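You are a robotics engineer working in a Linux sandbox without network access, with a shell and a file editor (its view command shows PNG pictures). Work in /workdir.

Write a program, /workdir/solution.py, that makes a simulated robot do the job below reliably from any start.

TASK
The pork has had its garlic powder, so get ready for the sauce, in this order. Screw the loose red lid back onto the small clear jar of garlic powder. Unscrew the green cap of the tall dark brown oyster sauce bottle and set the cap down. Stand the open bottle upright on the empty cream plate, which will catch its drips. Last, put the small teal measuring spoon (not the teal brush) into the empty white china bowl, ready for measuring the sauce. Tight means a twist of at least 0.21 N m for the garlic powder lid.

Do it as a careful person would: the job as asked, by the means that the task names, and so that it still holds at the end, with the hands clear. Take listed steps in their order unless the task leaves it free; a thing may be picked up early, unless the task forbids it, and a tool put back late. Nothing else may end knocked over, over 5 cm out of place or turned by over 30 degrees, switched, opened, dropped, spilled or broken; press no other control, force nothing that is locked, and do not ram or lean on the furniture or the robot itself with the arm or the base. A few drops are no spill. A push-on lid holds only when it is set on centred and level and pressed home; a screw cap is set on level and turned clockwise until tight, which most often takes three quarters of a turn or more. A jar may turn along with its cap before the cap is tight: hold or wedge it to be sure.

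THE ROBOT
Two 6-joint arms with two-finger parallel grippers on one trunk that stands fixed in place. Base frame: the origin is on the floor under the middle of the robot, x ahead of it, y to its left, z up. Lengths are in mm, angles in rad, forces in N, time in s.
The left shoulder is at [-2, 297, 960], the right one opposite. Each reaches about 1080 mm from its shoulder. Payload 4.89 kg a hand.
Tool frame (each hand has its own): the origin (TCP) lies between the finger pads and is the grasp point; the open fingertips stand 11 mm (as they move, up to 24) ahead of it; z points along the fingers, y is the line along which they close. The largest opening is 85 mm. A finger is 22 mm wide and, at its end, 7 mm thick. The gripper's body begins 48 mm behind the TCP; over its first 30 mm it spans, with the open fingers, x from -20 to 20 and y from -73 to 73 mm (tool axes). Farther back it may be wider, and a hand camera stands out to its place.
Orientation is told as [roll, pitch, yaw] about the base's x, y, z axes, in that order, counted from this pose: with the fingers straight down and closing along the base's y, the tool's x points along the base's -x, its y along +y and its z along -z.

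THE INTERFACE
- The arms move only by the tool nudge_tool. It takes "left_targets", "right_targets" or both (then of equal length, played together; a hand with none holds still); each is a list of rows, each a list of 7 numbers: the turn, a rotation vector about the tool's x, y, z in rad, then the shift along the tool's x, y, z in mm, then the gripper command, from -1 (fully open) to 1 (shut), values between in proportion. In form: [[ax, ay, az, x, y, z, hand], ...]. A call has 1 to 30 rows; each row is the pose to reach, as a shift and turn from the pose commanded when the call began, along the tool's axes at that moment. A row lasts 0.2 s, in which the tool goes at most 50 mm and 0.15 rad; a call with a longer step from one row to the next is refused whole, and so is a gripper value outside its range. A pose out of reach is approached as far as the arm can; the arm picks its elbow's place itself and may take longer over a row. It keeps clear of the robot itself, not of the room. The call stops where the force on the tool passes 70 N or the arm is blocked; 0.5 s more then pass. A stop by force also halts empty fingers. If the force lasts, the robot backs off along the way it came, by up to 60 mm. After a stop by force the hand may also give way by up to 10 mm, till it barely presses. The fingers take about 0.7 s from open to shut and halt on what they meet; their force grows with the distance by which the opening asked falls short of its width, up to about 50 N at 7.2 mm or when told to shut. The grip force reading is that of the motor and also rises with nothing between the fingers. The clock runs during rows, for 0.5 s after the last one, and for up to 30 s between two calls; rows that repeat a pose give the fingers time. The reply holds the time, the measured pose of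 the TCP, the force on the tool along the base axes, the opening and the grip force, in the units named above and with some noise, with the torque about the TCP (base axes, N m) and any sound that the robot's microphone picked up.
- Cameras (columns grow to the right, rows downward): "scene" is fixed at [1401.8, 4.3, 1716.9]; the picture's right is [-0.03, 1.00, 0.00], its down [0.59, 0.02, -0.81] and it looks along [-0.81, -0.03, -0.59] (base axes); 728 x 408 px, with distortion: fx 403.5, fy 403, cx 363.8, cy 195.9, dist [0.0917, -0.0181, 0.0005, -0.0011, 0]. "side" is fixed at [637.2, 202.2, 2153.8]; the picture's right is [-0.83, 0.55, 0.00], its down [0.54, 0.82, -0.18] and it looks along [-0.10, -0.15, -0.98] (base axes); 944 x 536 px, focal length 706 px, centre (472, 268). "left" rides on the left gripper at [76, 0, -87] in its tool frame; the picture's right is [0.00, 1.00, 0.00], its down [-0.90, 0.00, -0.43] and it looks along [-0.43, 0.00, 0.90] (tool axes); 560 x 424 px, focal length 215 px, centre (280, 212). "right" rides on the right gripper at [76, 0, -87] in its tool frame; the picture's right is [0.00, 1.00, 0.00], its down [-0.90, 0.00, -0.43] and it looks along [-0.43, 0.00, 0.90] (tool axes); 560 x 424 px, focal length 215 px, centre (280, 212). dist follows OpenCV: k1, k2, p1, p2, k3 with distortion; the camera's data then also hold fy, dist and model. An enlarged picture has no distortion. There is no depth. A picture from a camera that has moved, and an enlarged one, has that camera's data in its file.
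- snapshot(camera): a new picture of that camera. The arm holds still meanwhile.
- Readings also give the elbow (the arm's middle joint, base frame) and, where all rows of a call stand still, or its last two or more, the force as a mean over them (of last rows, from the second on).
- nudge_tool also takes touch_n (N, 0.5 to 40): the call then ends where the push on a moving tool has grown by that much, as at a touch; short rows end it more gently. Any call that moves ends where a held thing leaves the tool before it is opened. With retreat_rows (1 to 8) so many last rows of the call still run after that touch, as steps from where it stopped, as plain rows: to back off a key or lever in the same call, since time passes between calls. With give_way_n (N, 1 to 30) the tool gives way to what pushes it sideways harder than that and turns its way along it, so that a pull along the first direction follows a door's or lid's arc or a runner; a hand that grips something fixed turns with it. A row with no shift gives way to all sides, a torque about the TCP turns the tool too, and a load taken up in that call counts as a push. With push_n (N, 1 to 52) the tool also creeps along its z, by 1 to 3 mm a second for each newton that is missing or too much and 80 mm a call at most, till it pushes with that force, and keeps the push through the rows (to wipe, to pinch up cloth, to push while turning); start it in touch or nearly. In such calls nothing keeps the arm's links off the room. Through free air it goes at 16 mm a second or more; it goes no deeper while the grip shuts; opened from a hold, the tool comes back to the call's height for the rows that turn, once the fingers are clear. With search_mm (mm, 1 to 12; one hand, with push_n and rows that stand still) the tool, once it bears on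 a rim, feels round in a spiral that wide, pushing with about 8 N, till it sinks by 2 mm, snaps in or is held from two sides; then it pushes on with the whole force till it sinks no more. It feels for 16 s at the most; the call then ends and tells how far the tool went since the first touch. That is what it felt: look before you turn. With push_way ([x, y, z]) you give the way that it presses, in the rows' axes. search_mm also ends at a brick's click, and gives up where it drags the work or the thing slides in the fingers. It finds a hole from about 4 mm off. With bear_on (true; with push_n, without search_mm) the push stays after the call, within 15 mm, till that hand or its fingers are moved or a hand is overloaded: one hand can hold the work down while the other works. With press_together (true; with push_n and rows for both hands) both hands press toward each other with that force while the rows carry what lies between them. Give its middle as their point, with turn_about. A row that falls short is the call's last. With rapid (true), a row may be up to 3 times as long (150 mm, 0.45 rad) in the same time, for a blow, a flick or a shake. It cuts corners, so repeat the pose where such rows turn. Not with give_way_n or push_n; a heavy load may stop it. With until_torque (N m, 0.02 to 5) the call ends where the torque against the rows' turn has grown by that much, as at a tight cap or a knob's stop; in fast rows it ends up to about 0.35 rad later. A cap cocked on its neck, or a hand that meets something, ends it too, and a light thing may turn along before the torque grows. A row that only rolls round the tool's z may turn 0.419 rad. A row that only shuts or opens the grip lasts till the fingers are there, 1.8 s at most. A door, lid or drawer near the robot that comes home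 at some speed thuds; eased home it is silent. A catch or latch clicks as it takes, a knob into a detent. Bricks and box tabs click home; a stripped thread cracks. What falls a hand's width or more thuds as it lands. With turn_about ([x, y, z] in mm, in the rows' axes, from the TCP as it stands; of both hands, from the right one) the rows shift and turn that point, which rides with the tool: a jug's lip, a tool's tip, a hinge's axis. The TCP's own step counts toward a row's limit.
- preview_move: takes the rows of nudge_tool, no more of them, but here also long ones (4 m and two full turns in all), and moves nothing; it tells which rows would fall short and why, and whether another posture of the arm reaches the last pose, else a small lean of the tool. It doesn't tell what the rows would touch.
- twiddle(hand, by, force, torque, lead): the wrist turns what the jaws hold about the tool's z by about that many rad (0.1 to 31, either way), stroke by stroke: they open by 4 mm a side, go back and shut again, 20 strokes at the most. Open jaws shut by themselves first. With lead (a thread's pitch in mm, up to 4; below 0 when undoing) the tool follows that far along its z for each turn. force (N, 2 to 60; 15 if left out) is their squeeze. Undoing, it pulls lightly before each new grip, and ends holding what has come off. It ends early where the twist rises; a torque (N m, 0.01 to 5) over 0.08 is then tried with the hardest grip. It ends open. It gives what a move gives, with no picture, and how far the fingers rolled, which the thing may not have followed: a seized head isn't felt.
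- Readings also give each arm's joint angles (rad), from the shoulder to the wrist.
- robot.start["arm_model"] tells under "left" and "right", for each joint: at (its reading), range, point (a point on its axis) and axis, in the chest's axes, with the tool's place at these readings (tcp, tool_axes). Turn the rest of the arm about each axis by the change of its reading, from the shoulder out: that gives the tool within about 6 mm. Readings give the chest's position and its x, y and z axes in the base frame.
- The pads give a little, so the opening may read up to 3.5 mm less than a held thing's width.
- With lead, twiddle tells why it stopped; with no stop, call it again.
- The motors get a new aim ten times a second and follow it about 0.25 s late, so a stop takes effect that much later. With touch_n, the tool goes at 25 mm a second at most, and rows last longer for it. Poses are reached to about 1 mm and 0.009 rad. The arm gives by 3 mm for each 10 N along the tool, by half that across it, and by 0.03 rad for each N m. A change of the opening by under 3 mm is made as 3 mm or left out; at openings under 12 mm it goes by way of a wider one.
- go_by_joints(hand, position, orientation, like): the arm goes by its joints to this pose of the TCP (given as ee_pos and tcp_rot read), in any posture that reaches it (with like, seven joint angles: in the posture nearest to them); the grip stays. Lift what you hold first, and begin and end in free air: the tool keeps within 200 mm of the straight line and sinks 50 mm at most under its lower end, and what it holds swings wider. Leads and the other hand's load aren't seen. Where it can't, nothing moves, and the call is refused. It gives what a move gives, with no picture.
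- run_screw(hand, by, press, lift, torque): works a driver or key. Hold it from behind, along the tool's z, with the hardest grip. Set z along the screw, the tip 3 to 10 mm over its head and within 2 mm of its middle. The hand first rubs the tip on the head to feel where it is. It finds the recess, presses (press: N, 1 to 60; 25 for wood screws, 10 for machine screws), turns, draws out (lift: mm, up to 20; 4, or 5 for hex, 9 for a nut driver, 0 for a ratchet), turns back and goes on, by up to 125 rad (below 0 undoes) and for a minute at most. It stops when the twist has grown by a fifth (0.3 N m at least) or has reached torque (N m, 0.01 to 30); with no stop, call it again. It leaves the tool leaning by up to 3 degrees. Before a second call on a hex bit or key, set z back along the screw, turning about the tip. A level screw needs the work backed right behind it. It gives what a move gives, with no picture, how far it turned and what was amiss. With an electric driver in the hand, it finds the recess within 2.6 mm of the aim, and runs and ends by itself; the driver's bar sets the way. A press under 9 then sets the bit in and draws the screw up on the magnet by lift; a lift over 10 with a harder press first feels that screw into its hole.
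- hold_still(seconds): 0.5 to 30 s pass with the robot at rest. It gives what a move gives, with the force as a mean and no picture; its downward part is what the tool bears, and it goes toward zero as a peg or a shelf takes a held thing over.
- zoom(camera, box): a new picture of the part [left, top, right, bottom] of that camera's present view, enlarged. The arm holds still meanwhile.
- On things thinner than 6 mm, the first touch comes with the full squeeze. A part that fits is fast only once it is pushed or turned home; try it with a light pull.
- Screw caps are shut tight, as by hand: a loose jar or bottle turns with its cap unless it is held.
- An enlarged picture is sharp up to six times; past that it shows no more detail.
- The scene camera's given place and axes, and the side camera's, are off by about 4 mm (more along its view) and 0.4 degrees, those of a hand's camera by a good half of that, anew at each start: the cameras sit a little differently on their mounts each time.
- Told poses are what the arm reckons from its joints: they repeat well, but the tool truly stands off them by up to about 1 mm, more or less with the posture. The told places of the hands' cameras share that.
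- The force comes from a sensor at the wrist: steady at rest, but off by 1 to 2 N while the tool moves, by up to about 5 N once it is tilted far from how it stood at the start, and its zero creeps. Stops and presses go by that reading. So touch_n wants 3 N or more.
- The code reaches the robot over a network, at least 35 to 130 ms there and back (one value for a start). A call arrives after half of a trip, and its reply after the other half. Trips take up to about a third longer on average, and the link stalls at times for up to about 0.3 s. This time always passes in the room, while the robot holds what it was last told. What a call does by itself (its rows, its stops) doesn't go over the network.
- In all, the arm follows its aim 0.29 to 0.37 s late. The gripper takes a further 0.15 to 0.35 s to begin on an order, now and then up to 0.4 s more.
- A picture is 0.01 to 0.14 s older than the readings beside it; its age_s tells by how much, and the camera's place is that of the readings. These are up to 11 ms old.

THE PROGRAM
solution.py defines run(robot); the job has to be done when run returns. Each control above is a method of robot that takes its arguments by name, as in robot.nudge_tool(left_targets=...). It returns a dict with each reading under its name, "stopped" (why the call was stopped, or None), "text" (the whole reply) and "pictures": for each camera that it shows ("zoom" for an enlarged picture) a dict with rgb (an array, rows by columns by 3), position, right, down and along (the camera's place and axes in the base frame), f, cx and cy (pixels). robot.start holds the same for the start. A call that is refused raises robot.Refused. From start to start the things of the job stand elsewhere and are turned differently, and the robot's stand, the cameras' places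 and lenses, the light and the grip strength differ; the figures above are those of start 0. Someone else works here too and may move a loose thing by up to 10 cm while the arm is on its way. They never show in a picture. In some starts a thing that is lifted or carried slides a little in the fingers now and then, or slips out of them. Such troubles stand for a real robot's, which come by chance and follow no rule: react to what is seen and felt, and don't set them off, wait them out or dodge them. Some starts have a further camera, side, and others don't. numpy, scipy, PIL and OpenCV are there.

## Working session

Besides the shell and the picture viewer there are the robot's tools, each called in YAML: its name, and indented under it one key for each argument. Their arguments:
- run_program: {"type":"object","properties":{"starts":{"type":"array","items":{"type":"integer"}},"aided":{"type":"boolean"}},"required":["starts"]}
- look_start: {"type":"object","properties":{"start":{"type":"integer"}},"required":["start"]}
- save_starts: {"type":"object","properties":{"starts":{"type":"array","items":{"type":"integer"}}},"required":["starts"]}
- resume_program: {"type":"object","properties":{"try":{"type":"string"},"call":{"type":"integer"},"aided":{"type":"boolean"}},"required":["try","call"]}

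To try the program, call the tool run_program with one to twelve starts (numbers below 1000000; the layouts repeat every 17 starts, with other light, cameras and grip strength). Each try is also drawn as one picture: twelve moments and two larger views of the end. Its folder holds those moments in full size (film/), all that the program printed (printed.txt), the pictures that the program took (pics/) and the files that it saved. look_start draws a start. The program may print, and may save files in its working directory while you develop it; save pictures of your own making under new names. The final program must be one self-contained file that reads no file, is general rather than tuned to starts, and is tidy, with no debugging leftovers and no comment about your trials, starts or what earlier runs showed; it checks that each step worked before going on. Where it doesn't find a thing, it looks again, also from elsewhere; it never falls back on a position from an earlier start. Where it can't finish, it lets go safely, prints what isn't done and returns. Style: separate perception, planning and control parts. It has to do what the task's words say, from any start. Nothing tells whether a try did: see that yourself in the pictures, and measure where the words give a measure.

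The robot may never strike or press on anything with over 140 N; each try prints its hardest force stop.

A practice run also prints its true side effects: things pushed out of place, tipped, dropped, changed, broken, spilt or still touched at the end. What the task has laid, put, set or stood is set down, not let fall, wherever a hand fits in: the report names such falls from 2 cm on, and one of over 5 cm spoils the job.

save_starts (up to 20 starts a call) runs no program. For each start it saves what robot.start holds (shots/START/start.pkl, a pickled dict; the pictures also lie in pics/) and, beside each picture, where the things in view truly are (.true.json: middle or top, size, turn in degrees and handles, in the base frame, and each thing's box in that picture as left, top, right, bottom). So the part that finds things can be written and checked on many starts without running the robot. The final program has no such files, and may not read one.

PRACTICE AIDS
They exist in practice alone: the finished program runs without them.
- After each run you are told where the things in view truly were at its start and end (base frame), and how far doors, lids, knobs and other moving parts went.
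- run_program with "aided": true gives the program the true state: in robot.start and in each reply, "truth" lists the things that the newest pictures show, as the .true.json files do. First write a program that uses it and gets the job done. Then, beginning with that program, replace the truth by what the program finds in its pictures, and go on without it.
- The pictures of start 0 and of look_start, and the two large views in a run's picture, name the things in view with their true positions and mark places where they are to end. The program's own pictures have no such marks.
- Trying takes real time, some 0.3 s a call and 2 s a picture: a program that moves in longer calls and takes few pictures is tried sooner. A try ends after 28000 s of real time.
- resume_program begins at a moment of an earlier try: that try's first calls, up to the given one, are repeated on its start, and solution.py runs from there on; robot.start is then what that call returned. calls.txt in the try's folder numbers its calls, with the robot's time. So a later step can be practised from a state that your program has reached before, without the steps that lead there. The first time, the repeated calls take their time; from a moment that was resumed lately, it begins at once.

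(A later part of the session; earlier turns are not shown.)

run_program:
  starts: [17,18,19,20]
  aided: true

```text
start 17: the program ran to its end; ended at 189 s after 123 calls; force stops 0; side effects: none; picture: runs/016_start17/film.png
truly, at the start (base frame, mm): garlic powder jar middle [485.0, -65.0, 970.0], turned 105.0 degrees; oyster sauce bottle middle [469.0, 41.0, 1061.0], turned -1.0 degrees; flowered plate middle [750.0, 230.0, 926.0], turned 90.0 degrees; teal measuring spoon middle [854.0, -283.0, 917.0], turned 1.0 degrees; white bowl middle [825.0, 10.0, 957.0], turned 90.0 degrees; oyster sauce cap middle [469.0, 41.0, 1204.0], turned -1.0 degrees
truly, at the end (base frame, mm): garlic powder jar middle [485.0, -65.0, 970.0], turned 107.0 degrees; oyster sauce bottle middle [752.0, 229.0, 1066.0], turned -1.0 degrees; flowered plate middle [750.0, 230.0, 926.0], turned 90.0 degrees; teal measuring spoon middle [854.0, -283.0, 917.0], turned 1.0 degrees; white bowl middle [825.0, 10.0, 957.0], turned 90.0 degrees; garlic powder lid middle [485.0, -65.0, 1021.0], turned -28.0 degrees; frosted glass bowl middle [624.0, -330.0, 992.0], turned 90.0 degrees; oyster sauce cap middle [666.0, -7.0, 921.0], turned -115.0 degrees; cutting board middle [566.0, -322.0, 922.0], turned 98.0 degrees
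truly, parts that move: kitchen scale tare button slides from 0 (shut) to 2 (open) mm: -0 at the start, -0 to -0 on the way, -0 at the end
!! [106] no room for the hand at the spoon
!! [110] no room for the hand at the spoon
!! [114] no room for the hand at the spoon
!! [118] no room for the hand at the spoon
!! [122] no room for the hand at the spoon
Not done: putting the spoon into the bowl (no room for the hand at the spoon).
calls 123 t 188.6

start 18: the program ran to its end; ended at 186 s after 150 calls; force stops 0; side effects: oyster sauce tipped; spilled 397 ml or g; flower plate was pushed out of place; something was spilt; picture: runs/016_start18/film.png
truly, at the start (base frame, mm): garlic powder jar middle [435.0, -115.0, 970.0], turned 105.0 degrees; oyster sauce bottle middle [432.0, 15.0, 1061.0], turned 94.0 degrees; flowered plate middle [700.0, 180.0, 926.0], turned 90.0 degrees; teal measuring spoon middle [788.0, -177.0, 917.0], turned 3.0 degrees; white bowl middle [775.0, -40.0, 957.0], turned 90.0 degrees; oyster sauce cap middle [432.0, 15.0, 1204.0], turned 94.0 degrees
truly, at the end (base frame, mm): garlic powder jar middle [434.0, -115.0, 970.0], turned 105.0 degrees; oyster sauce bottle middle [755.0, 192.0, 971.0], turned 91.0 degrees; flowered plate middle [761.0, 199.0, 927.0], turned 81.0 degrees; teal measuring spoon middle [788.0, -177.0, 917.0], turned 3.0 degrees; white bowl middle [775.0, -40.0, 957.0], turned 90.0 degrees; garlic powder lid middle [434.0, -115.0, 1021.0], turned -55.0 degrees; oyster sauce cap middle [610.0, -61.0, 921.0], turned -27.0 degrees; frosted glass bowl middle [574.0, -380.0, 992.0], turned 90.0 degrees
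truly, parts that move: kitchen scale tare button slides from 0 (shut) to 2 (open) mm: -0 at the start, -0 to -0 on the way, -0 at the end
!! [85] the plate is no longer where it was
!! [100] the plate does not show clearly
!! [115] the plate does not show clearly
!! [130] the plate does not show clearly
!! [145] the plate does not show clearly
Not done: standing the bottle on the plate; putting the spoon into the bowl (the plate does not show clearly).
calls 150 t 186.3

start 19: the program ran to its end; ended at 229 s after 193 calls; force stops 0; side effects: none; picture: runs/016_start19/film.png
truly, at the start (base frame, mm): garlic powder jar middle [517.0, -116.0, 970.0], turned -84.0 degrees; oyster sauce bottle middle [544.0, -17.0, 1061.0], turned 101.0 degrees; flowered plate middle [750.0, 130.0, 926.0], turned 90.0 degrees; teal measuring spoon middle [857.0, -357.0, 917.0], turned -96.0 degrees; white bowl middle [825.0, -90.0, 957.0], turned 90.0 degrees; oyster sauce cap middle [544.0, -17.0, 1204.0], turned 101.0 degrees
truly, at the end (base frame, mm): garlic powder jar middle [519.0, -116.0, 970.0], turned -83.0 degrees; oyster sauce bottle middle [756.0, 128.0, 1066.0], turned 99.0 degrees; flowered plate middle [750.0, 130.0, 926.0], turned 90.0 degrees; teal measuring spoon middle [857.0, -357.0, 917.0], turned -96.0 degrees; white bowl middle [825.0, -90.0, 957.0], turned 90.0 degrees; garlic powder lid middle [519.0, -116.0, 1021.0], turned -80.0 degrees; oyster sauce cap middle [659.0, -110.0, 921.0], turned 11.0 degrees; frosted glass bowl middle [624.0, -430.0, 992.0], turned 90.0 degrees
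truly, parts that move: kitchen scale tare button slides from 0 (shut) to 2 (open) mm: -0 at the start, -0 to -0 on the way, -0 at the end
!! [121] the plate is no longer where it was
!! [143] the plate does not show clearly
!! [158] the plate does not show clearly
!! [173] the plate does not show clearly
!! [188] the plate does not show clearly
Not done: standing the bottle on the plate; putting the spoon into the bowl (the plate does not show clearly).
calls 193 t 228.6

start 20: the program ran to its end; ended at 189 s after 111 calls; force stops 0; side effects: none; picture: runs/016_start20/film.png
truly, at the start (base frame, mm): garlic powder jar middle [496.0, -72.0, 970.0], turned -167.0 degrees; oyster sauce bottle middle [541.0, 46.0, 1061.0], turned 25.0 degrees; flowered plate middle [750.0, 180.0, 926.0], turned 90.0 degrees; teal measuring spoon middle [875.0, -309.0, 917.0], turned -115.0 degrees; white bowl middle [825.0, -40.0, 957.0], turned 90.0 degrees; oyster sauce cap middle [541.0, 46.0, 1204.0], turned 25.0 degrees
truly, at the end (base frame, mm): garlic powder jar middle [495.0, -72.0, 970.0], turned -164.0 degrees; oyster sauce bottle middle [747.0, 180.0, 1066.0], turned 26.0 degrees; flowered plate middle [750.0, 180.0, 926.0], turned 90.0 degrees; teal measuring spoon middle [663.0, -57.0, 925.0], turned -137.0 degrees; white bowl middle [825.0, -40.0, 957.0], turned 90.0 degrees; garlic powder lid middle [495.0, -72.0, 1021.0], turned -47.0 degrees; oyster sauce cap middle [662.0, -58.0, 921.0], turned -89.0 degrees; frosted glass bowl middle [624.0, -380.0, 992.0], turned 90.0 degrees
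truly, parts that move: kitchen scale tare button slides from 0 (shut) to 2 (open) mm: -0 at the start, -0 to -0 on the way, -0 at the end
!! [105] no pose with room for the right hand
!! [105] no pose with room for the right hand
!! [105] no pose with room for the right hand
!! [105] no pose with room for the right hand
!! [105] no pose with room for the right hand
Not done: putting the spoon into the bowl (no pose with room for the right hand).
calls 111 t 189.0
```

```bash
cd /workdir; sed -n '/set_down/,$p' runs/016_start18/log.txt | head -50 | cut -c1-220; echo ======; sed -n '/set_down/,$p' runs/016_start17/log.txt | head -50 | cut -c1-220
```

```text
  [74] snapshot scene set_down 
     truth oyster sauce cap [432.0, 16.0, 1231.0] -> [610.0, -57.0, 952.0] {'yaw': -27.0, 'tilt': 0}
  [75] t135.2 r n24 p[610.7 -57.5 960.5] r[-0.007 -0.001 0.384] F[0.2 -0.2 0.0] T[0.04 0.03 0.02] g40.4/48.5   
     truth oyster sauce cap [610.0, -57.0, 952.0] -> [610.0, -56.0, 929.0] {'yaw': -27.0, 'tilt': 0}
  [76] t137.9 r n13 p[610.8 -57.1 937.5] r[-0.007 -0.001 0.384] F[0.8 -0.5 0.9] T[0.06 0.07 0.0] g40.4/49.3 {'touch_n': 4.0} row 10 (right hand): touch 
     truth oyster sauce cap [610.0, -56.0, 929.0] -> [610.0, -61.0, 921.0] {'yaw': -27.0, 'tilt': 0}
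  [77] t139.4 r n1 p[610.8 -57.1 937.5] r[-0.007 -0.001 0.384] F[0.7 -0.5 0.4] T[0.07 0.1 0.02] g59.2/0.1   
  [78] t140.8 r n3 p[610.2 -57.3 986.9] r[-0.007 -0.001 0.384] F[0.6 0.0 -0.4] T[0.01 0.1 -0.01] g59.2/0.1   
## set_down [610.84 -57.15]
  [79] t142.3 r n1 p[610.2 -57.3 987.0] r[-0.007 -0.001 0.384] F[0.5 0.1 -0.4] T[-0.01 0.09 -0.02] g85.2/0.0   
  [80] zoom right measure cap
## measure ('cap', ([611.08, -61.79, 914.  ,   0.  ,   0.  ,   0.  ]), 'sup', 0.72, 'truth', ([610., -61., 921.]), 'mount', ([0.49, 1.07, 3.16]))
  [81] t145.1 r n9 p[475.8 30.9 1299.8] r[0.0 -0.248 0.606] F[2.2 -0.5 -0.3] T[0.09 0.3 0.06] g85.2/0.1   
  [82] zoom right measure plate
## measure ('plate', ([701.35, 180.65, 914.  ,   0.  ,   0.  ,   0.  ]), 'sup', 0.94, 'truth', ([700., 180., 926.]), 'mount', ([0.49, 1.07, 3.16]))
  [83] t146.8 l n4 p[432.2 15.1 1138.5] r[0.0 -1.131 -0.477] F[-0.7 3.2 -0.2] T[-0.13 0.03 -0.3] g55.6/9.6  row 4 (left hand): the held thing left the tool 
     truth oyster sauce bottle [433.0, 15.0, 1061.0] -> [670.0, 182.0, 1064.0] {'yaw': 104.0, 'tilt': 24}
     truth flowered plate [700.0, 180.0, 926.0] -> [756.0, 198.0, 927.0] {'yaw': 80.0, 'tilt': 1}
  [84] t151.1 l n18 p[700.4 179.7 1137.1] r[-0.05 -1.121 -0.429] F[-3.5 -1.2 -3.5] T[-0.45 0.7 -0.02] g54.0/44.8   
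  [85] zoom right measure plate
## measure ('plate', None, 'sup', 0.0, 'truth', ([756., 198., 927.]), 'mount', ([0.49, 1.07, 3.16]))
!! SETBACK the plate is no longer where it was
  [86] t152.2 r n1 p[478.2 27.3 1299.5] r[0.002 -0.248 0.595] F[1.8 -0.4 0.1] T[0.05 0.25 0.04] g85.2/0.0   
  [87] zoom right measure plate
## measure ('plate', None, 'sup', 0.0, 'truth', ([756., 198., 927.]), 'mount', ([0.49, 1.07, 3.16]))
  [88] snapshot right search plate
  [89] snapshot scene search plate
  [90] snapshot side search plate
## search ('plate', ([753.91, 202.75]), ([756., 198., 927.]))
  [91] t154.4 r n2 p[528.5 51.7 1299.3] r[0.002 -0.248 0.588] F[1.2 -0.7 0.6] T[0.09 0.19 0.05] g85.2/0.0   
  [92] zoom right measure plate
## measure ('plate', None, 'sup', 0.0, 'truth', ([756., 198., 927.]), 'mount', ([0.49, 1.07, 3.16]))
  [93] snapshot right search plate
  [94] snapshot scene search plate
  [95] snapshot side search plate
## search ('plate', ([753.98, 202.66]), ([756., 198., 927.]))
  [96] t156.3 r n1 p[528.4 51.8 1299.2] r[0.002 -0.249 0.588] F[1.6 -0.6 0.4] T[0.08 0.23 0.05] g85.2/0.0   
  [97] zoom right measure plate
## measure ('plate', None, 'sup', 0.0, 'truth', ([756., 198., 927.]), 'mount', ([0.49, 1.07, 3.16]))
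  [98] snapshot right search plate
  [99] snapshot scene search plate
  [100] snapshot side search plate
## search ('plate', ([753.98, 202.72]), ([756., 198., 927.]))
!! SETBACK the plate does not show clearly
  [101] t158.3 r n1 p[528.4 51.8 1299.2] r[0.002 -0.249 0.588] F[1.6 -0.9 0.3] T[0.11 0.22 0.05] g85.2/0.1   
  [102] zoom right measure plate
## measure ('plate', None, 'sup', 0.0, 'truth', ([756., 198., 927.]), 'mount', ([0.49, 1.07, 3.16]))
  [103] snapshot right search plate
  [104] snapshot scene search plate
  [105] snapshot side search plate
======
  [82] snapshot scene set_down 
     truth oyster sauce cap [468.0, 40.0, 1231.0] -> [665.0, -6.0, 947.0] {'yaw': -115.0, 'tilt': 0}
  [83] t144.3 r n18 p[663.7 -6.0 959.9] r[-0.002 -0.007 0.421] F[-0.2 0.0 -0.3] T[0.01 -0.02 0.01] g41.1/45.3   
     truth oyster sauce cap [665.0, -6.0, 947.0] -> [665.0, -6.0, 923.0] {'yaw': -115.0, 'tilt': 0}
  [84] t147.0 r n13 p[664.0 -6.2 935.9] r[-0.002 -0.007 0.421] F[-0.1 -0.3 1.0] T[0.08 -0.03 0.01] g41.1/45.4 {'touch_n': 4.0} row 11 (right hand): touch 
  [85] t148.3 r n1 p[664.0 -6.2 935.8] r[-0.002 -0.007 0.421] F[-0.2 -0.4 -0.2] T[0.08 -0.02 0.02] g58.8/0.1   
  [86] t149.7 r n3 p[664.1 -6.2 986.2] r[-0.002 -0.009 0.421] F[-0.3 0.2 -0.9] T[-0.02 -0.04 -0.03] g58.8/0.1   
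## set_down [664.1   -6.16]
  [87] t151.0 r n1 p[664.1 -6.2 986.3] r[-0.002 -0.007 0.421] F[-0.2 0.1 -1.1] T[0.0 -0.02 -0.03] g84.7/0.1   
  [88] zoom right measure cap
## measure ('cap', ([665.26,  -6.83, 914.  ,   0.  ,   0.  ,   0.  ]), 'sup', 0.67, 'truth', ([666.,  -7., 921.]), 'mount', ([-1.54,  0.49, -2.54]))
  [89] t153.6 r n9 p[530.5 76.1 1300.1] r[0.0 -0.248 0.614] F[0.5 -0.7 -0.5] T[0.14 0.08 0.0] g84.7/0.1   
  [90] zoom right measure plate
## measure ('plate', ([748.84, 229.86, 914.  ,   0.  ,   0.  ,   0.  ]), 'sup', 0.93, 'truth', ([750., 230., 926.]), 'mount', ([-1.54,  0.49, -2.54]))
     truth oyster sauce bottle [469.0, 40.0, 1061.0] -> [469.0, 40.0, 1099.0] {'yaw': -1.0, 'tilt': 1}
  [91] t155.3 l n4 p[468.1 41.0 1138.0] r[0.0 -1.129 -0.405] F[2.4 0.9 -14.2] T[-0.09 0.11 -0.22] g68.0/45.4   
     truth oyster sauce bottle [469.0, 40.0, 1099.0] -> [749.0, 230.0, 1099.0] {'yaw': -1.0, 'tilt': 1}
  [92] t160.7 l n19 p[747.9 230.5 1138.0] r[-0.002 -1.129 -0.402] F[2.1 0.7 -14.2] T[-0.08 0.11 -0.18] g68.0/45.0   
  [93] zoom right measure plate
## measure ('plate', ([748.94, 229.89, 914.  ,   0.  ,   0.  ,   0.  ]), 'sup', 0.83, 'truth', ([750., 230., 926.]), 'mount', ([-1.54,  0.49, -2.54]))
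     truth oyster sauce bottle [749.0, 230.0, 1099.0] -> [749.0, 230.0, 1067.0] {'yaw': -1.0, 'tilt': 1}
  [94] t164.2 l n15 p[747.8 230.1 1106.2] r[-0.002 -1.131 -0.402] F[3.3 0.6 -10.1] T[-0.09 0.1 -0.22] g68.0/45.6 {'touch_n': 5.0} row 14 (left hand): touch 
     truth oyster sauce bottle [749.0, 230.0, 1067.0] -> [752.0, 229.0, 1066.0] {'yaw': -1.0, 'tilt': 0}
  [95] t166.5 l n1 p[747.8 230.1 1106.2] r[-0.002 -1.131 -0.402] F[2.1 0.5 0.2] T[-0.06 0.14 -0.16] g85.3/0.1   
  [96] t168.4 l n6 p[652.1 272.0 1154.2] r[-0.003 -1.133 -0.401] F[2.5 0.4 -0.7] T[-0.07 0.03 -0.16] g85.3/0.0   
  [97] snapshot right measure plate
  [98] snapshot scene measure plate
  [99] snapshot side measure plate
## find_band (([754.84, 227.86]), ([ 752.,  229., 1066.]))
  [100] zoom right measure plate
## measure ('plate', ([748.84, 229.85, 914.  ,   0.  ,   0.  ,   0.  ]), 'sup', 0.84, 'truth', ([750., 230., 926.]), 'mount', ([-1.54,  0.49, -2.54]))
  [101] t172.6 l n11 p[379.7 380.4 1328.8] r[0.0 -0.002 -0.002] F[0.0 0.4 0.1] T[-0.06 0.02 0.01] g85.3/0.0   
     truth egg roll wrapper [1040.0, -309.0, 919.0] -> [1041.0, -306.0, 916.0] {}
     truth egg roll wrapper [1041.0, -306.0, 916.0] -> [1042.0, -312.0, 917.0] {}
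     truth egg roll wrapper [1042.0, -312.0, 917.0] -> [1045.0, -307.0, 918.0] {}
  [102] t177.1 r n14 p[859.2 -286.2 1109.4] r[-0.004 -0.244 0.004] F[0.1 -0.4 -0.4] T[0.06 0.04 0.01] g84.7/0.1   
     truth egg roll wrapper [1045.0, -307.0, 918.0] -> [1040.0, -309.0, 919.0] {}
     truth egg roll wrapper [1040.0, -309.0, 919.0] -> [1041.0, -306.0, 916.0] {}
     truth egg roll wrapper [1041.0, -306.0, 916.0] -> [1042.0, -312.0, 917.0] {}
     truth egg roll wrapper [1042.0, -312.0, 917.0] -> [1045.0, -307.0, 918.0] {}
  [103] snapshot right watch 
     truth egg roll wrapper [1045.0, -307.0, 918.0] -> [1040.0, -309.0, 919.0] {}
     truth egg roll wrapper [1040.0, -309.0, 919.0] -> [1041.0, -306.0, 916.0] {}
     truth egg roll wrapper [1041.0, -306.0, 916.0] -> [1042.0, -312.0, 917.0] {}
     truth egg roll wrapper [1042.0, -312.0, 917.0] -> [1045.0, -307.0, 918.0] {}
  [104] snapshot scene watch 
     truth egg roll wrapper [1045.0, -307.0, 918.0] -> [1040.0, -309.0, 919.0] {}
     truth egg roll wrapper [1040.0, -309.0, 919.0] -> [1041.0, -306.0, 916.0] {}
     truth egg roll wrapper [1041.0, -306.0, 916.0] -> [1042.0, -312.0, 917.0] {}
     truth egg roll wrapper [1042.0, -312.0, 917.0] -> [1045.0, -307.0, 918.0] {}
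```

View /workdir/runs/016_start18/film.png

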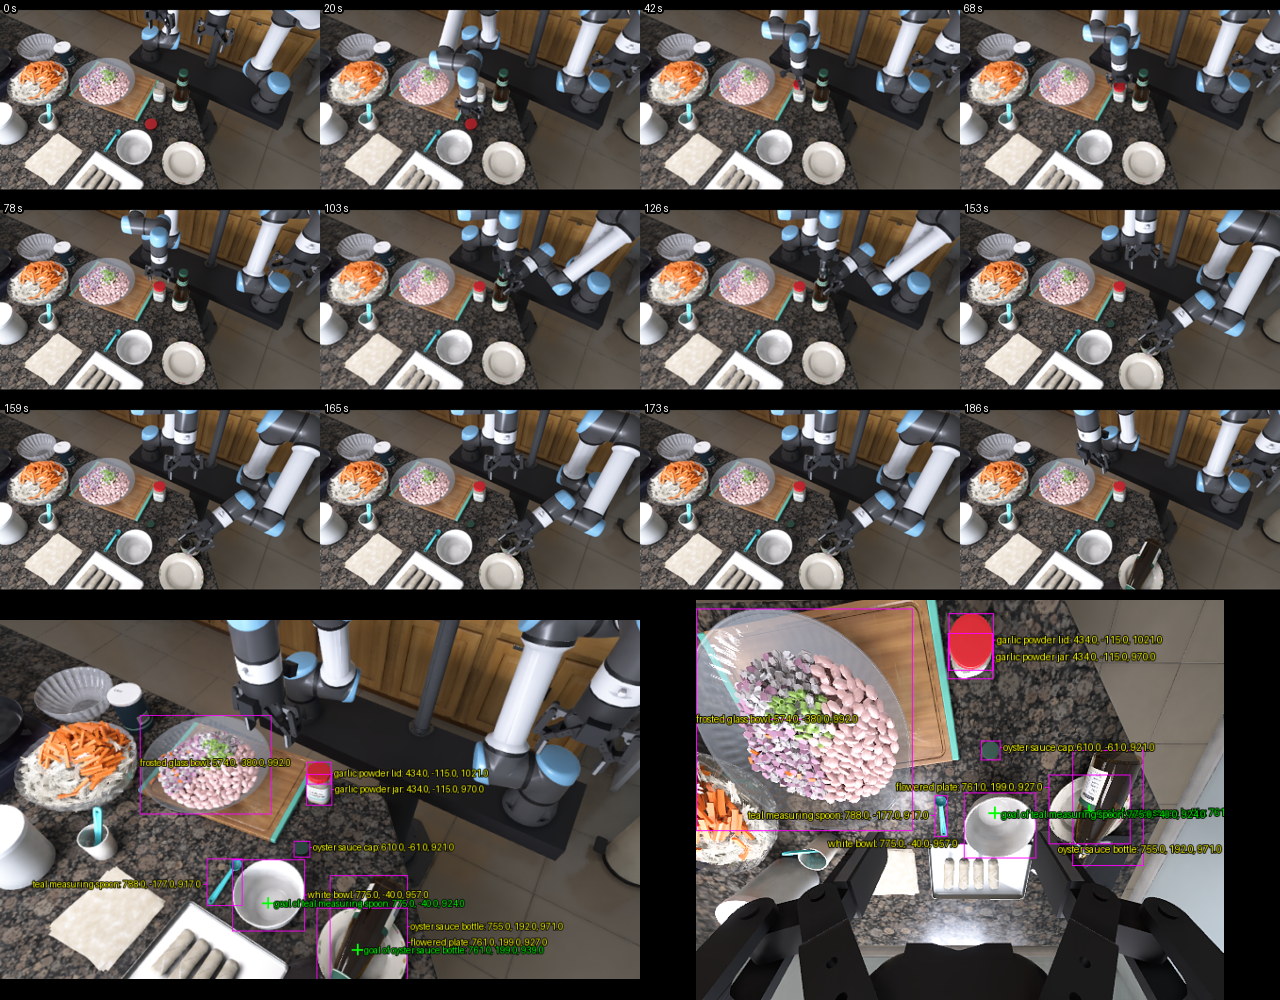

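```bash
cd /workdir; grep -v "egg roll" runs/016_start19/log.txt | sed -n '/watch/,$p' | head -175 | cut -c1-215 | grep -v snapshot
```

```text
## watch {'lid': [660.0, -110.0], 'bottle': [544.0, -18.0], 'jar': [517.0, -117.0], 'plate': [751.0, 130.0], 'bowl': [827.0, -91.0], 'pork bowl': [624.0, -430.0]}
  [18] t23.7 r n1 p[660.1 -110.1 1030.3] r[0.0 0.0 0.075] F[0.4 0.1 0.0] T[-0.01 0.04 0.01] g85.0/0.0   
  [19] zoom right measure lid
## measure ('lid', ([ 659.82, -109.79,  914.  ,    0.  ,    0.  ,    0.  ]), 'sup', 1.0, 'truth', ([ 660., -110.,  922.]), 'mount', ([2.12, 1.08, 1.69]))
  [20] t25.6 r n5 p[660.0 -110.2 978.9] r[0.001 0.003 0.675] F[0.5 0.1 0.3] T[-0.01 0.07 0.02] g85.0/0.0   
  [21] zoom right measure lid
## measure ('lid', ([ 659.84, -109.85,  914.  ,    0.  ,    0.  ,    0.  ]), 'sup', 0.95, 'truth', ([ 660., -110.,  922.]), 'mount', ([2.12, 1.08, 1.69]))
  [22] t28.8 r n12 p[659.9 -110.2 933.8] r[0.002 0.005 0.674] F[0.1 0.2 0.2] T[-0.02 0.02 0.02] g85.0/0.1 {'touch_n': 5.0}  
  [23] t30.8 r n1 p[659.9 -110.2 933.8] r[0.002 0.003 0.674] F[0.0 0.3 0.0] T[-0.02 0.01 0.02] g63.6/46.9   
     truth garlic powder lid [660.0, -110.0, 922.0] -> [660.0, -110.0, 944.0] {'yaw': 90.0, 'tilt': 0}
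  [24] t31.9 r n2 p[659.7 -110.2 956.0] r[0.002 0.003 0.674] F[-0.2 0.3 -0.5] T[-0.03 -0.03 -0.01] g63.6/46.3   
     truth garlic powder lid [660.0, -110.0, 944.0] -> [452.0, -104.0, 1063.0] {'yaw': -140.0, 'tilt': 0}
  [25] t37.1 r n22 p[451.8 -103.6 1074.8] r[0.0 0.0 2.937] F[0.3 0.1 -0.1] T[0.02 0.03 0.0] g63.6/46.8   
  [26] zoom right measure jar
## measure ('jar', ([ 516.94, -115.87,  914.  ,    0.  ,    0.  ,    0.1 ]), 'sup', 1.11, 'truth', ([ 517., -116.,  970.]), 'mount', ([2.12, 1.06, 1.75]))
  [27] zoom right held 
## held (([ 0.91,  0.48, 17.97]), ([ -0.26,   0.2 , -57.3 ]), 'sup', 0.83, 'lid', ([ 452.59, -104.26, 1056.83]), ([ 452., -104., 1064.]))
     truth garlic powder lid [452.0, -104.0, 1064.0] -> [516.0, -115.0, 1044.0] {'yaw': 180.0, 'tilt': 0}
  [28] t39.9 r n9 p[516.5 -115.1 1055.8] r[0.001 -0.005 2.238] F[-0.2 0.3 -0.1] T[-0.04 -0.03 0.02] g63.6/46.0   
  [29] zoom right held 
## held (([ 1.05,  0.41, 17.97]), ([ -0.26,   0.2 , -57.3 ]), 'sup', 0.7, 'lid', ([ 516.76, -116.12, 1037.83]), ([ 516., -115., 1044.]))
     truth garlic powder lid [516.0, -115.0, 1044.0] -> [516.0, -115.0, 1037.0] {'yaw': 180.0, 'tilt': 1}
  [30] t41.1 r n2 p[516.3 -115.2 1048.3] r[0.001 -0.005 2.238] F[0.0 -0.1 0.1] T[0.02 0.0 0.02] g63.6/46.6   
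  [31] t42.6 r n4 p[516.3 -115.2 1048.5] r[0.001 -0.005 2.238] F[-0.1 -0.1 0.2] T[0.02 -0.02 0.02] g63.6/47.0   
     truth garlic powder lid [516.0, -115.0, 1037.0] -> [517.0, -115.0, 1034.0] {'yaw': 180.0, 'tilt': 0}
  [32] t43.7 r n6 p[516.7 -115.5 1045.9] r[0.001 -0.005 2.238] F[-0.1 0.2 1.0] T[-0.04 -0.03 0.0] g63.6/46.7 {'touch_n': 4.0} row 3 (right hand): touch 
  [33] t45.2 r n4 p[516.9 -115.5 1045.6] r[-0.002 0.002 2.238] F[-0.4 0.1 5.9] T[-0.12 -0.15 -0.01] g63.6/46.4   
## contact_side [ 0.7  -0.72]
     truth garlic powder lid [517.0, -115.0, 1034.0] -> [517.0, -115.0, 1039.0] {'yaw': 180.0, 'tilt': 1}
  [34] t46.3 r n2 p[516.6 -115.3 1050.5] r[0.002 -0.005 2.238] F[-0.2 0.6 -0.3] T[-0.08 -0.02 -0.01] g63.6/46.0   
  [35] zoom right held 
## held (([ 0.91,  0.16, 17.97]), ([ -0.26,   0.2 , -57.3 ]), 'sup', 0.77, 'lid', ([ 516.95, -116.07, 1032.53]), ([ 517., -115., 1039.]))
  [36] t47.3 r n1 p[517.1 -116.1 1048.4] r[0.002 -0.005 2.238] F[-0.2 0.5 0.0] T[-0.06 -0.02 0.01] g63.6/46.1   
  [37] t48.8 r n4 p[517.1 -116.0 1048.6] r[0.002 -0.005 2.238] F[0.0 0.5 -0.1] T[-0.05 0.01 0.01] g63.6/46.6   
     truth garlic powder lid [517.0, -116.0, 1037.0] -> [517.0, -116.0, 1024.0] {'yaw': 180.0, 'tilt': 0}
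  [38] t50.5 r n6 p[517.5 -116.0 1035.9] r[0.002 -0.003 2.238] F[-0.3 0.2 1.1] T[-0.05 -0.03 0.02] g63.6/46.7 {'touch_n': 4.0} row 6 (right hand): touch 
  [39] t51.6 r n2 p[517.0 -115.6 1035.6] r[0.0 0.002 2.238] F[-3.0 -0.6 20.5] T[-0.22 0.07 0.01] g63.6/46.7   
  [40] t52.5 r n1 p[517.1 -115.6 1035.6] r[0.0 0.002 2.238] F[-2.9 -0.7 20.6] T[-0.2 0.06 0.0] g63.6/47.1   
  [41] t56.9 r n19 p[517.8 -115.4 1034.5] r[0.002 -0.003 0.444] F[-3.1 2.3 18.3] T[-0.24 0.16 0.04] g63.6/46.6 {'until_torque': 0.15}  
## turn (False, 103)
  [42] t58.0 r n2 p[518.6 -116.6 1035.1] r[0.004 -0.002 0.442] F[0.0 0.5 -1.3] T[-0.07 -0.01 0.01] g63.6/46.7   
  [43] t59.3 r n1 p[518.6 -116.7 1036.2] r[0.004 -0.003 0.442] F[-0.2 0.6 -0.2] T[-0.08 -0.03 0.0] g77.2/0.0   
  [44] t61.1 r n6 p[517.8 -117.3 1036.0] r[-0.002 0.0 1.138] F[-0.1 0.6 0.1] T[-0.07 -0.01 0.01] g77.2/0.0   
  [45] t63.4 r n1 p[517.8 -117.2 1036.3] r[-0.002 0.0 1.138] F[0.0 0.4 0.4] T[-0.04 0.0 0.01] g64.0/46.3   
  [46] t64.5 r n2 p[517.9 -117.1 1036.2] r[-0.004 0.0 1.138] F[-2.4 -1.3 22.9] T[-0.1 0.23 0.01] g64.0/47.0   
  [47] t66.7 r n8 p[517.4 -116.5 1035.8] r[-0.002 -0.003 0.438] F[-3.1 1.0 20.7] T[-0.13 0.27 0.07] g64.0/46.8 {'until_torque': 0.15}  
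## turn (False, 143)
  [48] t67.8 r n2 p[517.7 -117.0 1035.9] r[-0.002 -0.003 0.437] F[0.4 0.1 0.5] T[-0.01 0.01 0.02] g64.0/46.8   
  [49] t69.1 r n1 p[517.7 -116.9 1035.9] r[-0.002 -0.002 0.437] F[0.3 0.1 0.0] T[-0.01 0.03 0.01] g77.6/0.1   
  [50] t70.9 r n6 p[517.7 -116.9 1035.8] r[-0.002 -0.003 1.135] F[0.1 0.5 -0.5] T[-0.06 0.02 0.01] g77.6/0.0   
  [51] t73.0 r n1 p[517.9 -117.0 1036.1] r[-0.002 -0.003 1.135] F[0.4 0.4 0.1] T[-0.04 0.04 0.02] g63.2/46.1   
  [52] t74.0 r n2 p[518.1 -116.8 1035.8] r[-0.002 -0.003 1.135] F[-1.9 -0.9 19.6] T[-0.13 0.27 0.02] g63.2/46.6   
  [53] t76.3 r n8 p[517.6 -116.3 1035.4] r[-0.002 -0.005 0.438] F[-1.3 -0.9 20.1] T[-0.09 0.25 0.07] g63.2/45.9 {'until_torque': 0.15}  
## turn (False, 183)
  [54] t77.4 r n2 p[517.6 -116.4 1035.5] r[-0.002 -0.004 0.434] F[0.7 0.1 0.6] T[0.01 0.04 0.01] g63.2/46.4   
  [55] t78.7 r n1 p[517.7 -116.4 1036.6] r[-0.002 -0.004 0.434] F[0.4 0.1 -0.3] T[0.02 0.04 0.01] g77.2/0.1   
  [56] t80.5 r n6 p[517.8 -116.3 1036.6] r[0.0 -0.003 1.138] F[0.3 0.4 -0.1] T[-0.05 0.05 0.0] g77.2/0.0   
  [57] t82.4 r n1 p[517.5 -116.6 1036.8] r[0.0 -0.003 1.138] F[0.8 0.6 2.8] T[0.06 -0.08 0.0] g63.6/46.1   
  [58] t83.5 r n2 p[517.5 -116.5 1036.7] r[-0.002 -0.003 1.138] F[-2.4 -1.2 24.6] T[-0.07 0.16 0.01] g63.6/46.9   
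  [59] t85.7 r n8 p[517.5 -116.3 1036.2] r[-0.002 -0.005 0.441] F[-3.8 0.8 23.2] T[-0.03 0.16 0.04] g63.6/46.6 {'until_torque': 0.15}  
## turn (False, 224)
  [60] t86.8 r n2 p[517.5 -116.3 1036.4] r[-0.002 -0.004 0.44] F[0.4 0.5 0.7] T[0.01 -0.02 0.01] g63.6/45.7   
  [61] t88.3 r n1 p[517.8 -116.9 1036.4] r[-0.002 -0.004 0.44] F[-0.1 0.3 -0.1] T[-0.03 0.0 0.0] g77.6/0.1   
  [62] t90.1 r n6 p[517.7 -117.0 1036.0] r[0.0 0.001 1.138] F[-0.1 0.1 -0.1] T[0.0 -0.02 0.01] g77.6/0.1   
  [63] t92.2 r n1 p[517.7 -116.9 1036.5] r[-0.002 0.002 1.136] F[-0.1 0.2 -0.1] T[-0.03 -0.04 0.0] g63.6/45.9   
  [64] t93.2 r n2 p[517.8 -116.9 1036.4] r[-0.003 0.0 1.136] F[-2.8 -1.2 22.2] T[-0.12 0.19 0.0] g63.6/46.7   
  [65] t95.4 r n8 p[517.7 -116.5 1036.1] r[-0.003 -0.002 0.604] F[0.4 0.4 1.0] T[0.0 -0.05 -0.01] g63.6/46.6 {'until_torque': 0.15} row 8 (right hand): the torque grew by the amount asked 
## turn (True, 254)
  [66] t96.2 r n1 p[517.7 -116.5 1036.1] r[-0.003 -0.002 0.604] F[0.4 0.4 0.3] T[0.0 -0.01 -0.01] g63.6/46.5   
  [67] t97.5 r n1 p[517.7 -116.5 1036.1] r[-0.003 -0.002 0.604] F[0.1 0.1 0.0] T[-0.01 0.02 0.0] g77.6/0.2   
  [68] t99.0 r n4 p[517.7 -116.5 1036.0] r[-0.002 -0.002 1.138] F[0.4 0.4 0.0] T[-0.05 0.07 0.01] g77.6/0.2   
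  [69] t101.0 r n1 p[517.7 -116.6 1036.3] r[-0.002 0.0 1.137] F[0.4 0.2 2.6] T[-0.05 0.09 0.01] g64.0/46.4   
  [70] t102.5 r n4 p[517.7 -116.6 1036.3] r[-0.002 0.0 1.137] F[0.4 -0.1 2.6] T[-0.01 0.08 0.01] g64.0/45.9   
  [71] t103.9 r n4 p[517.9 -116.6 1036.1] r[-0.003 -0.004 1.136] F[-5.0 -0.6 40.7] T[-0.1 0.43 0.01] g64.0/47.1   
  [72] t105.8 r n18 p[519.5 -116.9 1036.3] r[-0.002 -0.005 1.032] F[1.4 0.0 2.0] T[-0.07 -0.02 0.0] g64.0/46.0 {'until_torque': 0.33} row 4 (right hand): the torque grew by the amount asked 
## turn (True, 260)
## wring (True, 260)
  [73] t106.9 r n1 p[518.4 -116.1 1036.4] r[-0.003 -0.002 1.03] F[2.3 -0.2 3.7] T[0.03 -0.09 -0.03] g64.0/46.2   
  [74] t108.5 r n1 p[518.4 -116.2 1036.3] r[-0.003 -0.003 1.03] F[0.2 0.4 -0.1] T[-0.05 0.02 0.01] g77.6/0.1   
  [75] t109.8 r n3 p[516.9 -116.2 1080.0] r[0.0 0.004 1.03] F[0.5 0.2 -0.1] T[-0.01 0.06 0.01] g77.6/0.1   
  [76] zoom right measure jar
## measure ('jar', ([ 518.59, -116.25, 1013.  ,    0.  ,    0.  ,    0.  ]), 'sup', 1.01, 'truth', ([ 519., -116.,  970.]), 'mount', ([2.12, 1.06, 1.75]))
  [77] t111.2 r n1 p[516.9 -116.2 1080.0] r[0.0 0.005 1.03] F[0.6 0.2 -0.1] T[-0.01 0.08 0.0] g85.0/0.0   
## watch {'bottle': [544.0, -18.0], 'jar': [519.0, -116.0], 'plate': [751.0, 130.0], 'bowl': [827.0, -91.0], 'pork bowl': [624.0, -430.0]}
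  [81] t114.6 r n9 p[517.3 -31.4 1258.6] r[-0.006 0.005 0.473] F[-0.3 0.2 -0.1] T[-0.03 -0.06 0.01] g85.0/0.1   
  [82] zoom right measure bottle
## measure ('bottle', ([ 543.86,  -16.87, 1197.  ,    0.  ,    0.  ,    0.  ]), 'sup', 1.01, 'truth', ([ 544.,  -17., 1061.]), 'mount', ([2.12, 1.06, 1.75]))
  [83] t118.0 l n12 p[453.6 23.8 1146.7] r[0.0 -1.126 -0.428] F[3.4 -2.6 -1.2] T[0.05 0.05 0.08] g85.0/0.0   
  [84] zoom right measure bottle
## measure ('bottle', ([ 543.87,  -16.9 , 1197.  ,    0.  ,    0.  ,    0.  ]), 'sup', 1.02, 'truth', ([ 544.,  -17., 1061.]), 'mount', ([2.12, 1.06, 1.75]))
  [85] t123.2 l n22 p[544.2 -17.0 1099.9] r[0.0 -1.128 -0.428] F[3.4 -3.0 -1.0] T[0.09 0.07 0.15] g85.0/0.0 {'touch_n': 6.0}  
  [86] t125.3 l n1 p[544.1 -17.2 1099.8] r[0.0 -1.127 -0.429] F[3.2 -3.0 -1.5] T[0.05 0.0 0.12] g68.2/46.3   
  [87] t126.2 r n1 p[517.2 -29.9 1258.7] r[-0.002 0.005 0.475] F[0.3 0.2 -0.2] T[-0.02 0.03 0.01] g85.0/0.0   
  [88] zoom right measure bottle
## measure ('bottle', ([ 543.81,  -17.08, 1197.  ,    0.  ,    0.  ,    0.  ]), 'sup', 1.0, 'truth', ([ 544.,  -17., 1061.]), 'mount', ([2.12, 1.06, 1.75]))
  [89] t129.2 r n11 p[544.9 -16.5 1252.4] r[-0.004 0.004 -1.025] F[0.3 0.0 -0.1] T[-0.01 0.03 0.01] g85.0/0.1   
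  [90] t130.5 r n1 p[543.7 -16.3 1252.3] r[-0.003 0.004 -1.023] F[0.6 0.3 -0.1] T[-0.04 0.07 0.0] g58.5/0.0   
  [91] t132.9 r n9 p[543.7 -16.3 1216.7] r[-0.005 0.004 -1.023] F[0.3 0.4 0.0] T[-0.04 0.04 0.03] g58.5/0.0 {'touch_n': 6.0}  
  [92] t135.0 r n1 p[543.8 -16.3 1216.9] r[-0.004 0.003 -1.024] F[0.3 0.6 0.0] T[-0.07 -0.01 -0.02] g41.0/46.5   
  [93] t140.3 r n23 p[544.0 -17.0 1218.8] r[-0.002 0.002 1.742] F[1.8 -2.1 0.1] T[-0.12 0.05 -0.03] g41.0/46.2   
  [94] t141.3 r n2 p[544.3 -17.2 1218.9] r[-0.001 0.004 1.976] F[1.0 -1.6 -0.1] T[-0.03 0.0 0.0] g41.0/45.6   
  [95] t142.5 r n8 p[544.2 -17.1 1219.0] r[-0.002 0.004 1.974] F[0.2 -1.3 -0.9] T[-0.06 -0.03 0.0] g41.0/45.9 {'touch_n': 6.0} row 3 (right hand): touch 
  [96] t143.7 r n1 p[543.7 -16.3 1218.8] r[-0.002 0.004 1.974] F[0.0 0.2 0.0] T[-0.01 0.0 0.0] g58.5/0.1   
  [97] t148.4 r n20 p[544.2 -16.5 1218.4] r[-0.005 0.002 -0.75] F[0.4 0.5 -0.1] T[-0.06 0.05 0.01] g58.5/0.0   
  [98] t149.4 r n2 p[544.2 -16.5 1218.3] r[-0.007 0.002 -1.025] F[0.3 0.2 -0.4] T[-0.02 0.04 0.01] g58.5/0.1   
  [99] t150.9 r n1 p[544.2 -16.6 1218.4] r[-0.007 0.002 -1.023] F[0.3 0.2 -0.2] T[-0.01 0.0 0.02] g40.6/46.9   
  [100] t156.2 r n23 p[543.7 -16.7 1219.9] r[0.003 -0.002 1.738] F[0.2 0.2 -0.2] T[-0.01 0.03 0.01] g40.6/47.0   
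  [101] t157.2 r n2 p[543.7 -16.8 1219.9] r[0.004 -0.001 1.974] F[0.3 0.7 -0.4] T[-0.08 0.06 0.0] g40.6/46.6   
     truth oyster sauce cap [544.0, -17.0, 1207.0] -> [544.0, -17.0, 1231.0] {'yaw': 85.0, 'tilt': 1}
  [102] t159.5 r n8 p[544.0 -16.8 1243.6] r[0.004 -0.001 1.974] F[0.4 0.6 -0.6] T[-0.08 0.06 0.01] g40.6/46.6 {'touch_n': 6.0}  
     truth oyster sauce cap [544.0, -17.0, 1231.0] -> [661.0, -111.0, 947.0] {'yaw': 11.0, 'tilt': 1}
  [104] t164.4 r n20 p[660.4 -111.7 959.1] r[0.005 -0.002 0.676] F[0.1 0.6 0.2] T[-0.09 0.02 0.02] g40.6/46.7   
     truth oyster sauce cap [661.0, -111.0, 947.0] -> [661.0, -111.0, 924.0] {'yaw': 11.0, 'tilt': 1}
  [105] t167.0 r n13 p[660.9 -111.4 936.4] r[0.005 0.0 0.676] F[0.4 0.9 0.4] T[-0.08 0.03 0.03] g40.6/46.7 {'touch_n': 4.0} row 10 (right hand): touch 
     truth oyster sauce cap [661.0, -111.0, 924.0] -> [659.0, -110.0, 921.0] {'yaw': 11.0, 'tilt': 0}
  [106] t168.2 r n1 p[660.9 -111.4 936.4] r[0.005 0.0 0.676] F[0.4 0.7 -0.2] T[-0.07 0.06 0.03] g59.3/0.2   
  [107] t169.5 r n3 p[660.8 -111.5 986.6] r[0.005 0.0 0.676] F[0.3 0.6 -0.1] T[-0.08 0.05 -0.02] g59.3/0.1   
## set_down [ 660.87 -111.4 ]
  [108] t171.0 r n1 p[660.7 -111.5 986.8] r[0.005 0.0 0.676] F[0.2 0.5 -0.2] T[-0.07 0.04 -0.01] g85.0/0.0   
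  [109] zoom right measure cap
## measure ('cap', ([ 659.32, -110.62,  914.  ,    0.  ,    0.  ,    0.  ]), 'sup', 0.72, 'truth', ([ 659., -110.,  921.]), 'mount', ([2.12, 1.06, 1.75]))
  [110] t174.2 r n12 p[517.5 -3.6 1299.4] r[-0.002 -0.248 0.52] F[-1.1 0.9 0.3] T[-0.12 -0.16 -0.03] g85.0/0.1   
  [111] zoom right measure plate
## measure ('plate', ([750.43, 130.29, 914.  ,   0.  ,   0.  ,   0.  ]), 'sup', 0.83, 'truth', ([750., 130., 926.]), 'mount', ([2.12, 1.06, 1.75]))
     truth oyster sauce bottle [544.0, -17.0, 1061.0] -> [544.0, -17.0, 1098.0] {'yaw': 101.0, 'tilt': 1}
  [112] t176.0 l n4 p[543.9 -17.0 1137.7] r[0.0 -1.126 -0.429] F[3.3 -2.9 -15.7] T[0.04 0.01 0.12] g68.2/46.5   
     truth oyster sauce bottle [544.0, -17.0, 1098.0] -> [751.0, 130.0, 1092.0] {'yaw': 99.0, 'tilt': 2}
  [113] t179.7 l n15 p[750.7 129.9 1137.4] r[0.003 -1.126 -0.429] F[3.4 -2.7 -15.0] T[0.05 0.08 0.08] g65.9/46.8   
  [114] zoom right measure plate
## measure ('plate', ([749.43, 130.04, 914.  ,   0.  ,   0.  ,   0.  ]), 'sup', 0.9, 'truth', ([750., 130., 926.]), 'mount', ([2.12, 1.06, 1.75]))
     truth oyster sauce bottle [751.0, 130.0, 1092.0] -> [751.0, 131.0, 1067.0] {'yaw': 99.0, 'tilt': 2}
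  [115] t182.7 l n15 p[750.5 130.1 1112.7] r[0.007 -1.126 -0.433] F[4.0 -3.0 -13.5] T[0.1 -0.08 0.16] g65.9/47.0 {'touch_n': 5.0} row 11 (left hand): touch 
     truth oyster sauce bottle [751.0, 131.0, 1067.0] -> [756.0, 128.0, 1066.0] {'yaw': 99.0, 'tilt': 0}
  [116] t184.1 l n1 p[750.5 130.1 1113.1] r[0.007 -1.127 -0.433] F[3.2 -2.8 -1.1] T[0.08 0.04 0.13] g85.0/0.0   
  [117] t186.0 l n6 p[656.2 173.1 1161.4] r[0.007 -1.127 -0.431] F[3.9 -2.8 -1.3] T[0.08 0.02 0.09] g85.0/0.0   
## find_band (([758.43, 128.29]), ([ 756.,  128., 1066.]))
  [121] zoom right measure plate
## measure ('plate', None, 'sup', 0.0, 'truth', ([750., 130., 926.]), 'mount', ([2.12, 1.06, 1.75]))
!! SETBACK the plate is no longer where it was
  [122] t187.6 r n2 p[560.6 -59.5 1289.3] r[-0.002 -0.302 0.606] F[-1.3 1.5 0.3] T[-0.22 -0.17 -0.07] g85.0/0.0   
## find_band (([758.43, 128.29]), ([ 756.,  128., 1066.]))
  [126] t189.7 l n5 p[659.9 140.2 1152.6] r[0.0 -1.126 -0.117] F[3.6 -2.4 -1.8] T[0.06 -0.07 0.2] g85.0/0.0   
  [127] t194.8 l n22 p[758.4 128.4 1104.9] r[0.0 -1.126 -0.119] F[2.9 -2.4 -1.4] T[0.08 -0.06 0.22] g85.0/0.0 {'touch_n': 6.0}  
  [128] t196.9 l n1 p[758.2 128.3 1105.0] r[0.0 -1.126 -0.119] F[2.8 -2.9 -1.6] T[0.11 -0.09 0.28] g67.9/46.7   
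  [129] t198.0 r n2 p[515.5 -3.1 1299.7] r[-0.005 -0.25 0.52] F[-1.2 0.9 -0.1] T[-0.11 -0.18 -0.04] g85.0/0.0   
  [130] zoom right measure plate
## measure ('plate', None, 'sup', 0.0, 'truth', ([750., 130., 926.]), 'mount', ([2.12, 1.06, 1.75]))
## search ('plate', ([753.85, 127.46]), ([750., 130., 926.]))
  [134] t199.8 r n1 p[519.9 -4.5 1300.0] r[-0.002 -0.249 0.522] F[-0.9 1.1 0.2] T[-0.15 -0.12 -0.03] g85.0/0.0   
  [135] zoom right measure plate
## measure ('plate', None, 'sup', 0.0, 'truth', ([750., 130., 926.]), 'mount', ([2.12, 1.06, 1.75]))
## search ('plate', ([753.82, 127.45]), ([750., 130., 926.]))
  [139] t201.5 r n1 p[519.8 -4.6 1300.2] r[-0.002 -0.249 0.52] F[-1.0 0.9 0.3] T[-0.14 -0.13 -0.03] g85.0/0.0   
  [140] zoom right measure plate
## measure ('plate', None, 'sup', 0.0, 'truth', ([750., 130., 926.]), 'mount', ([2.12, 1.06, 1.75]))
```

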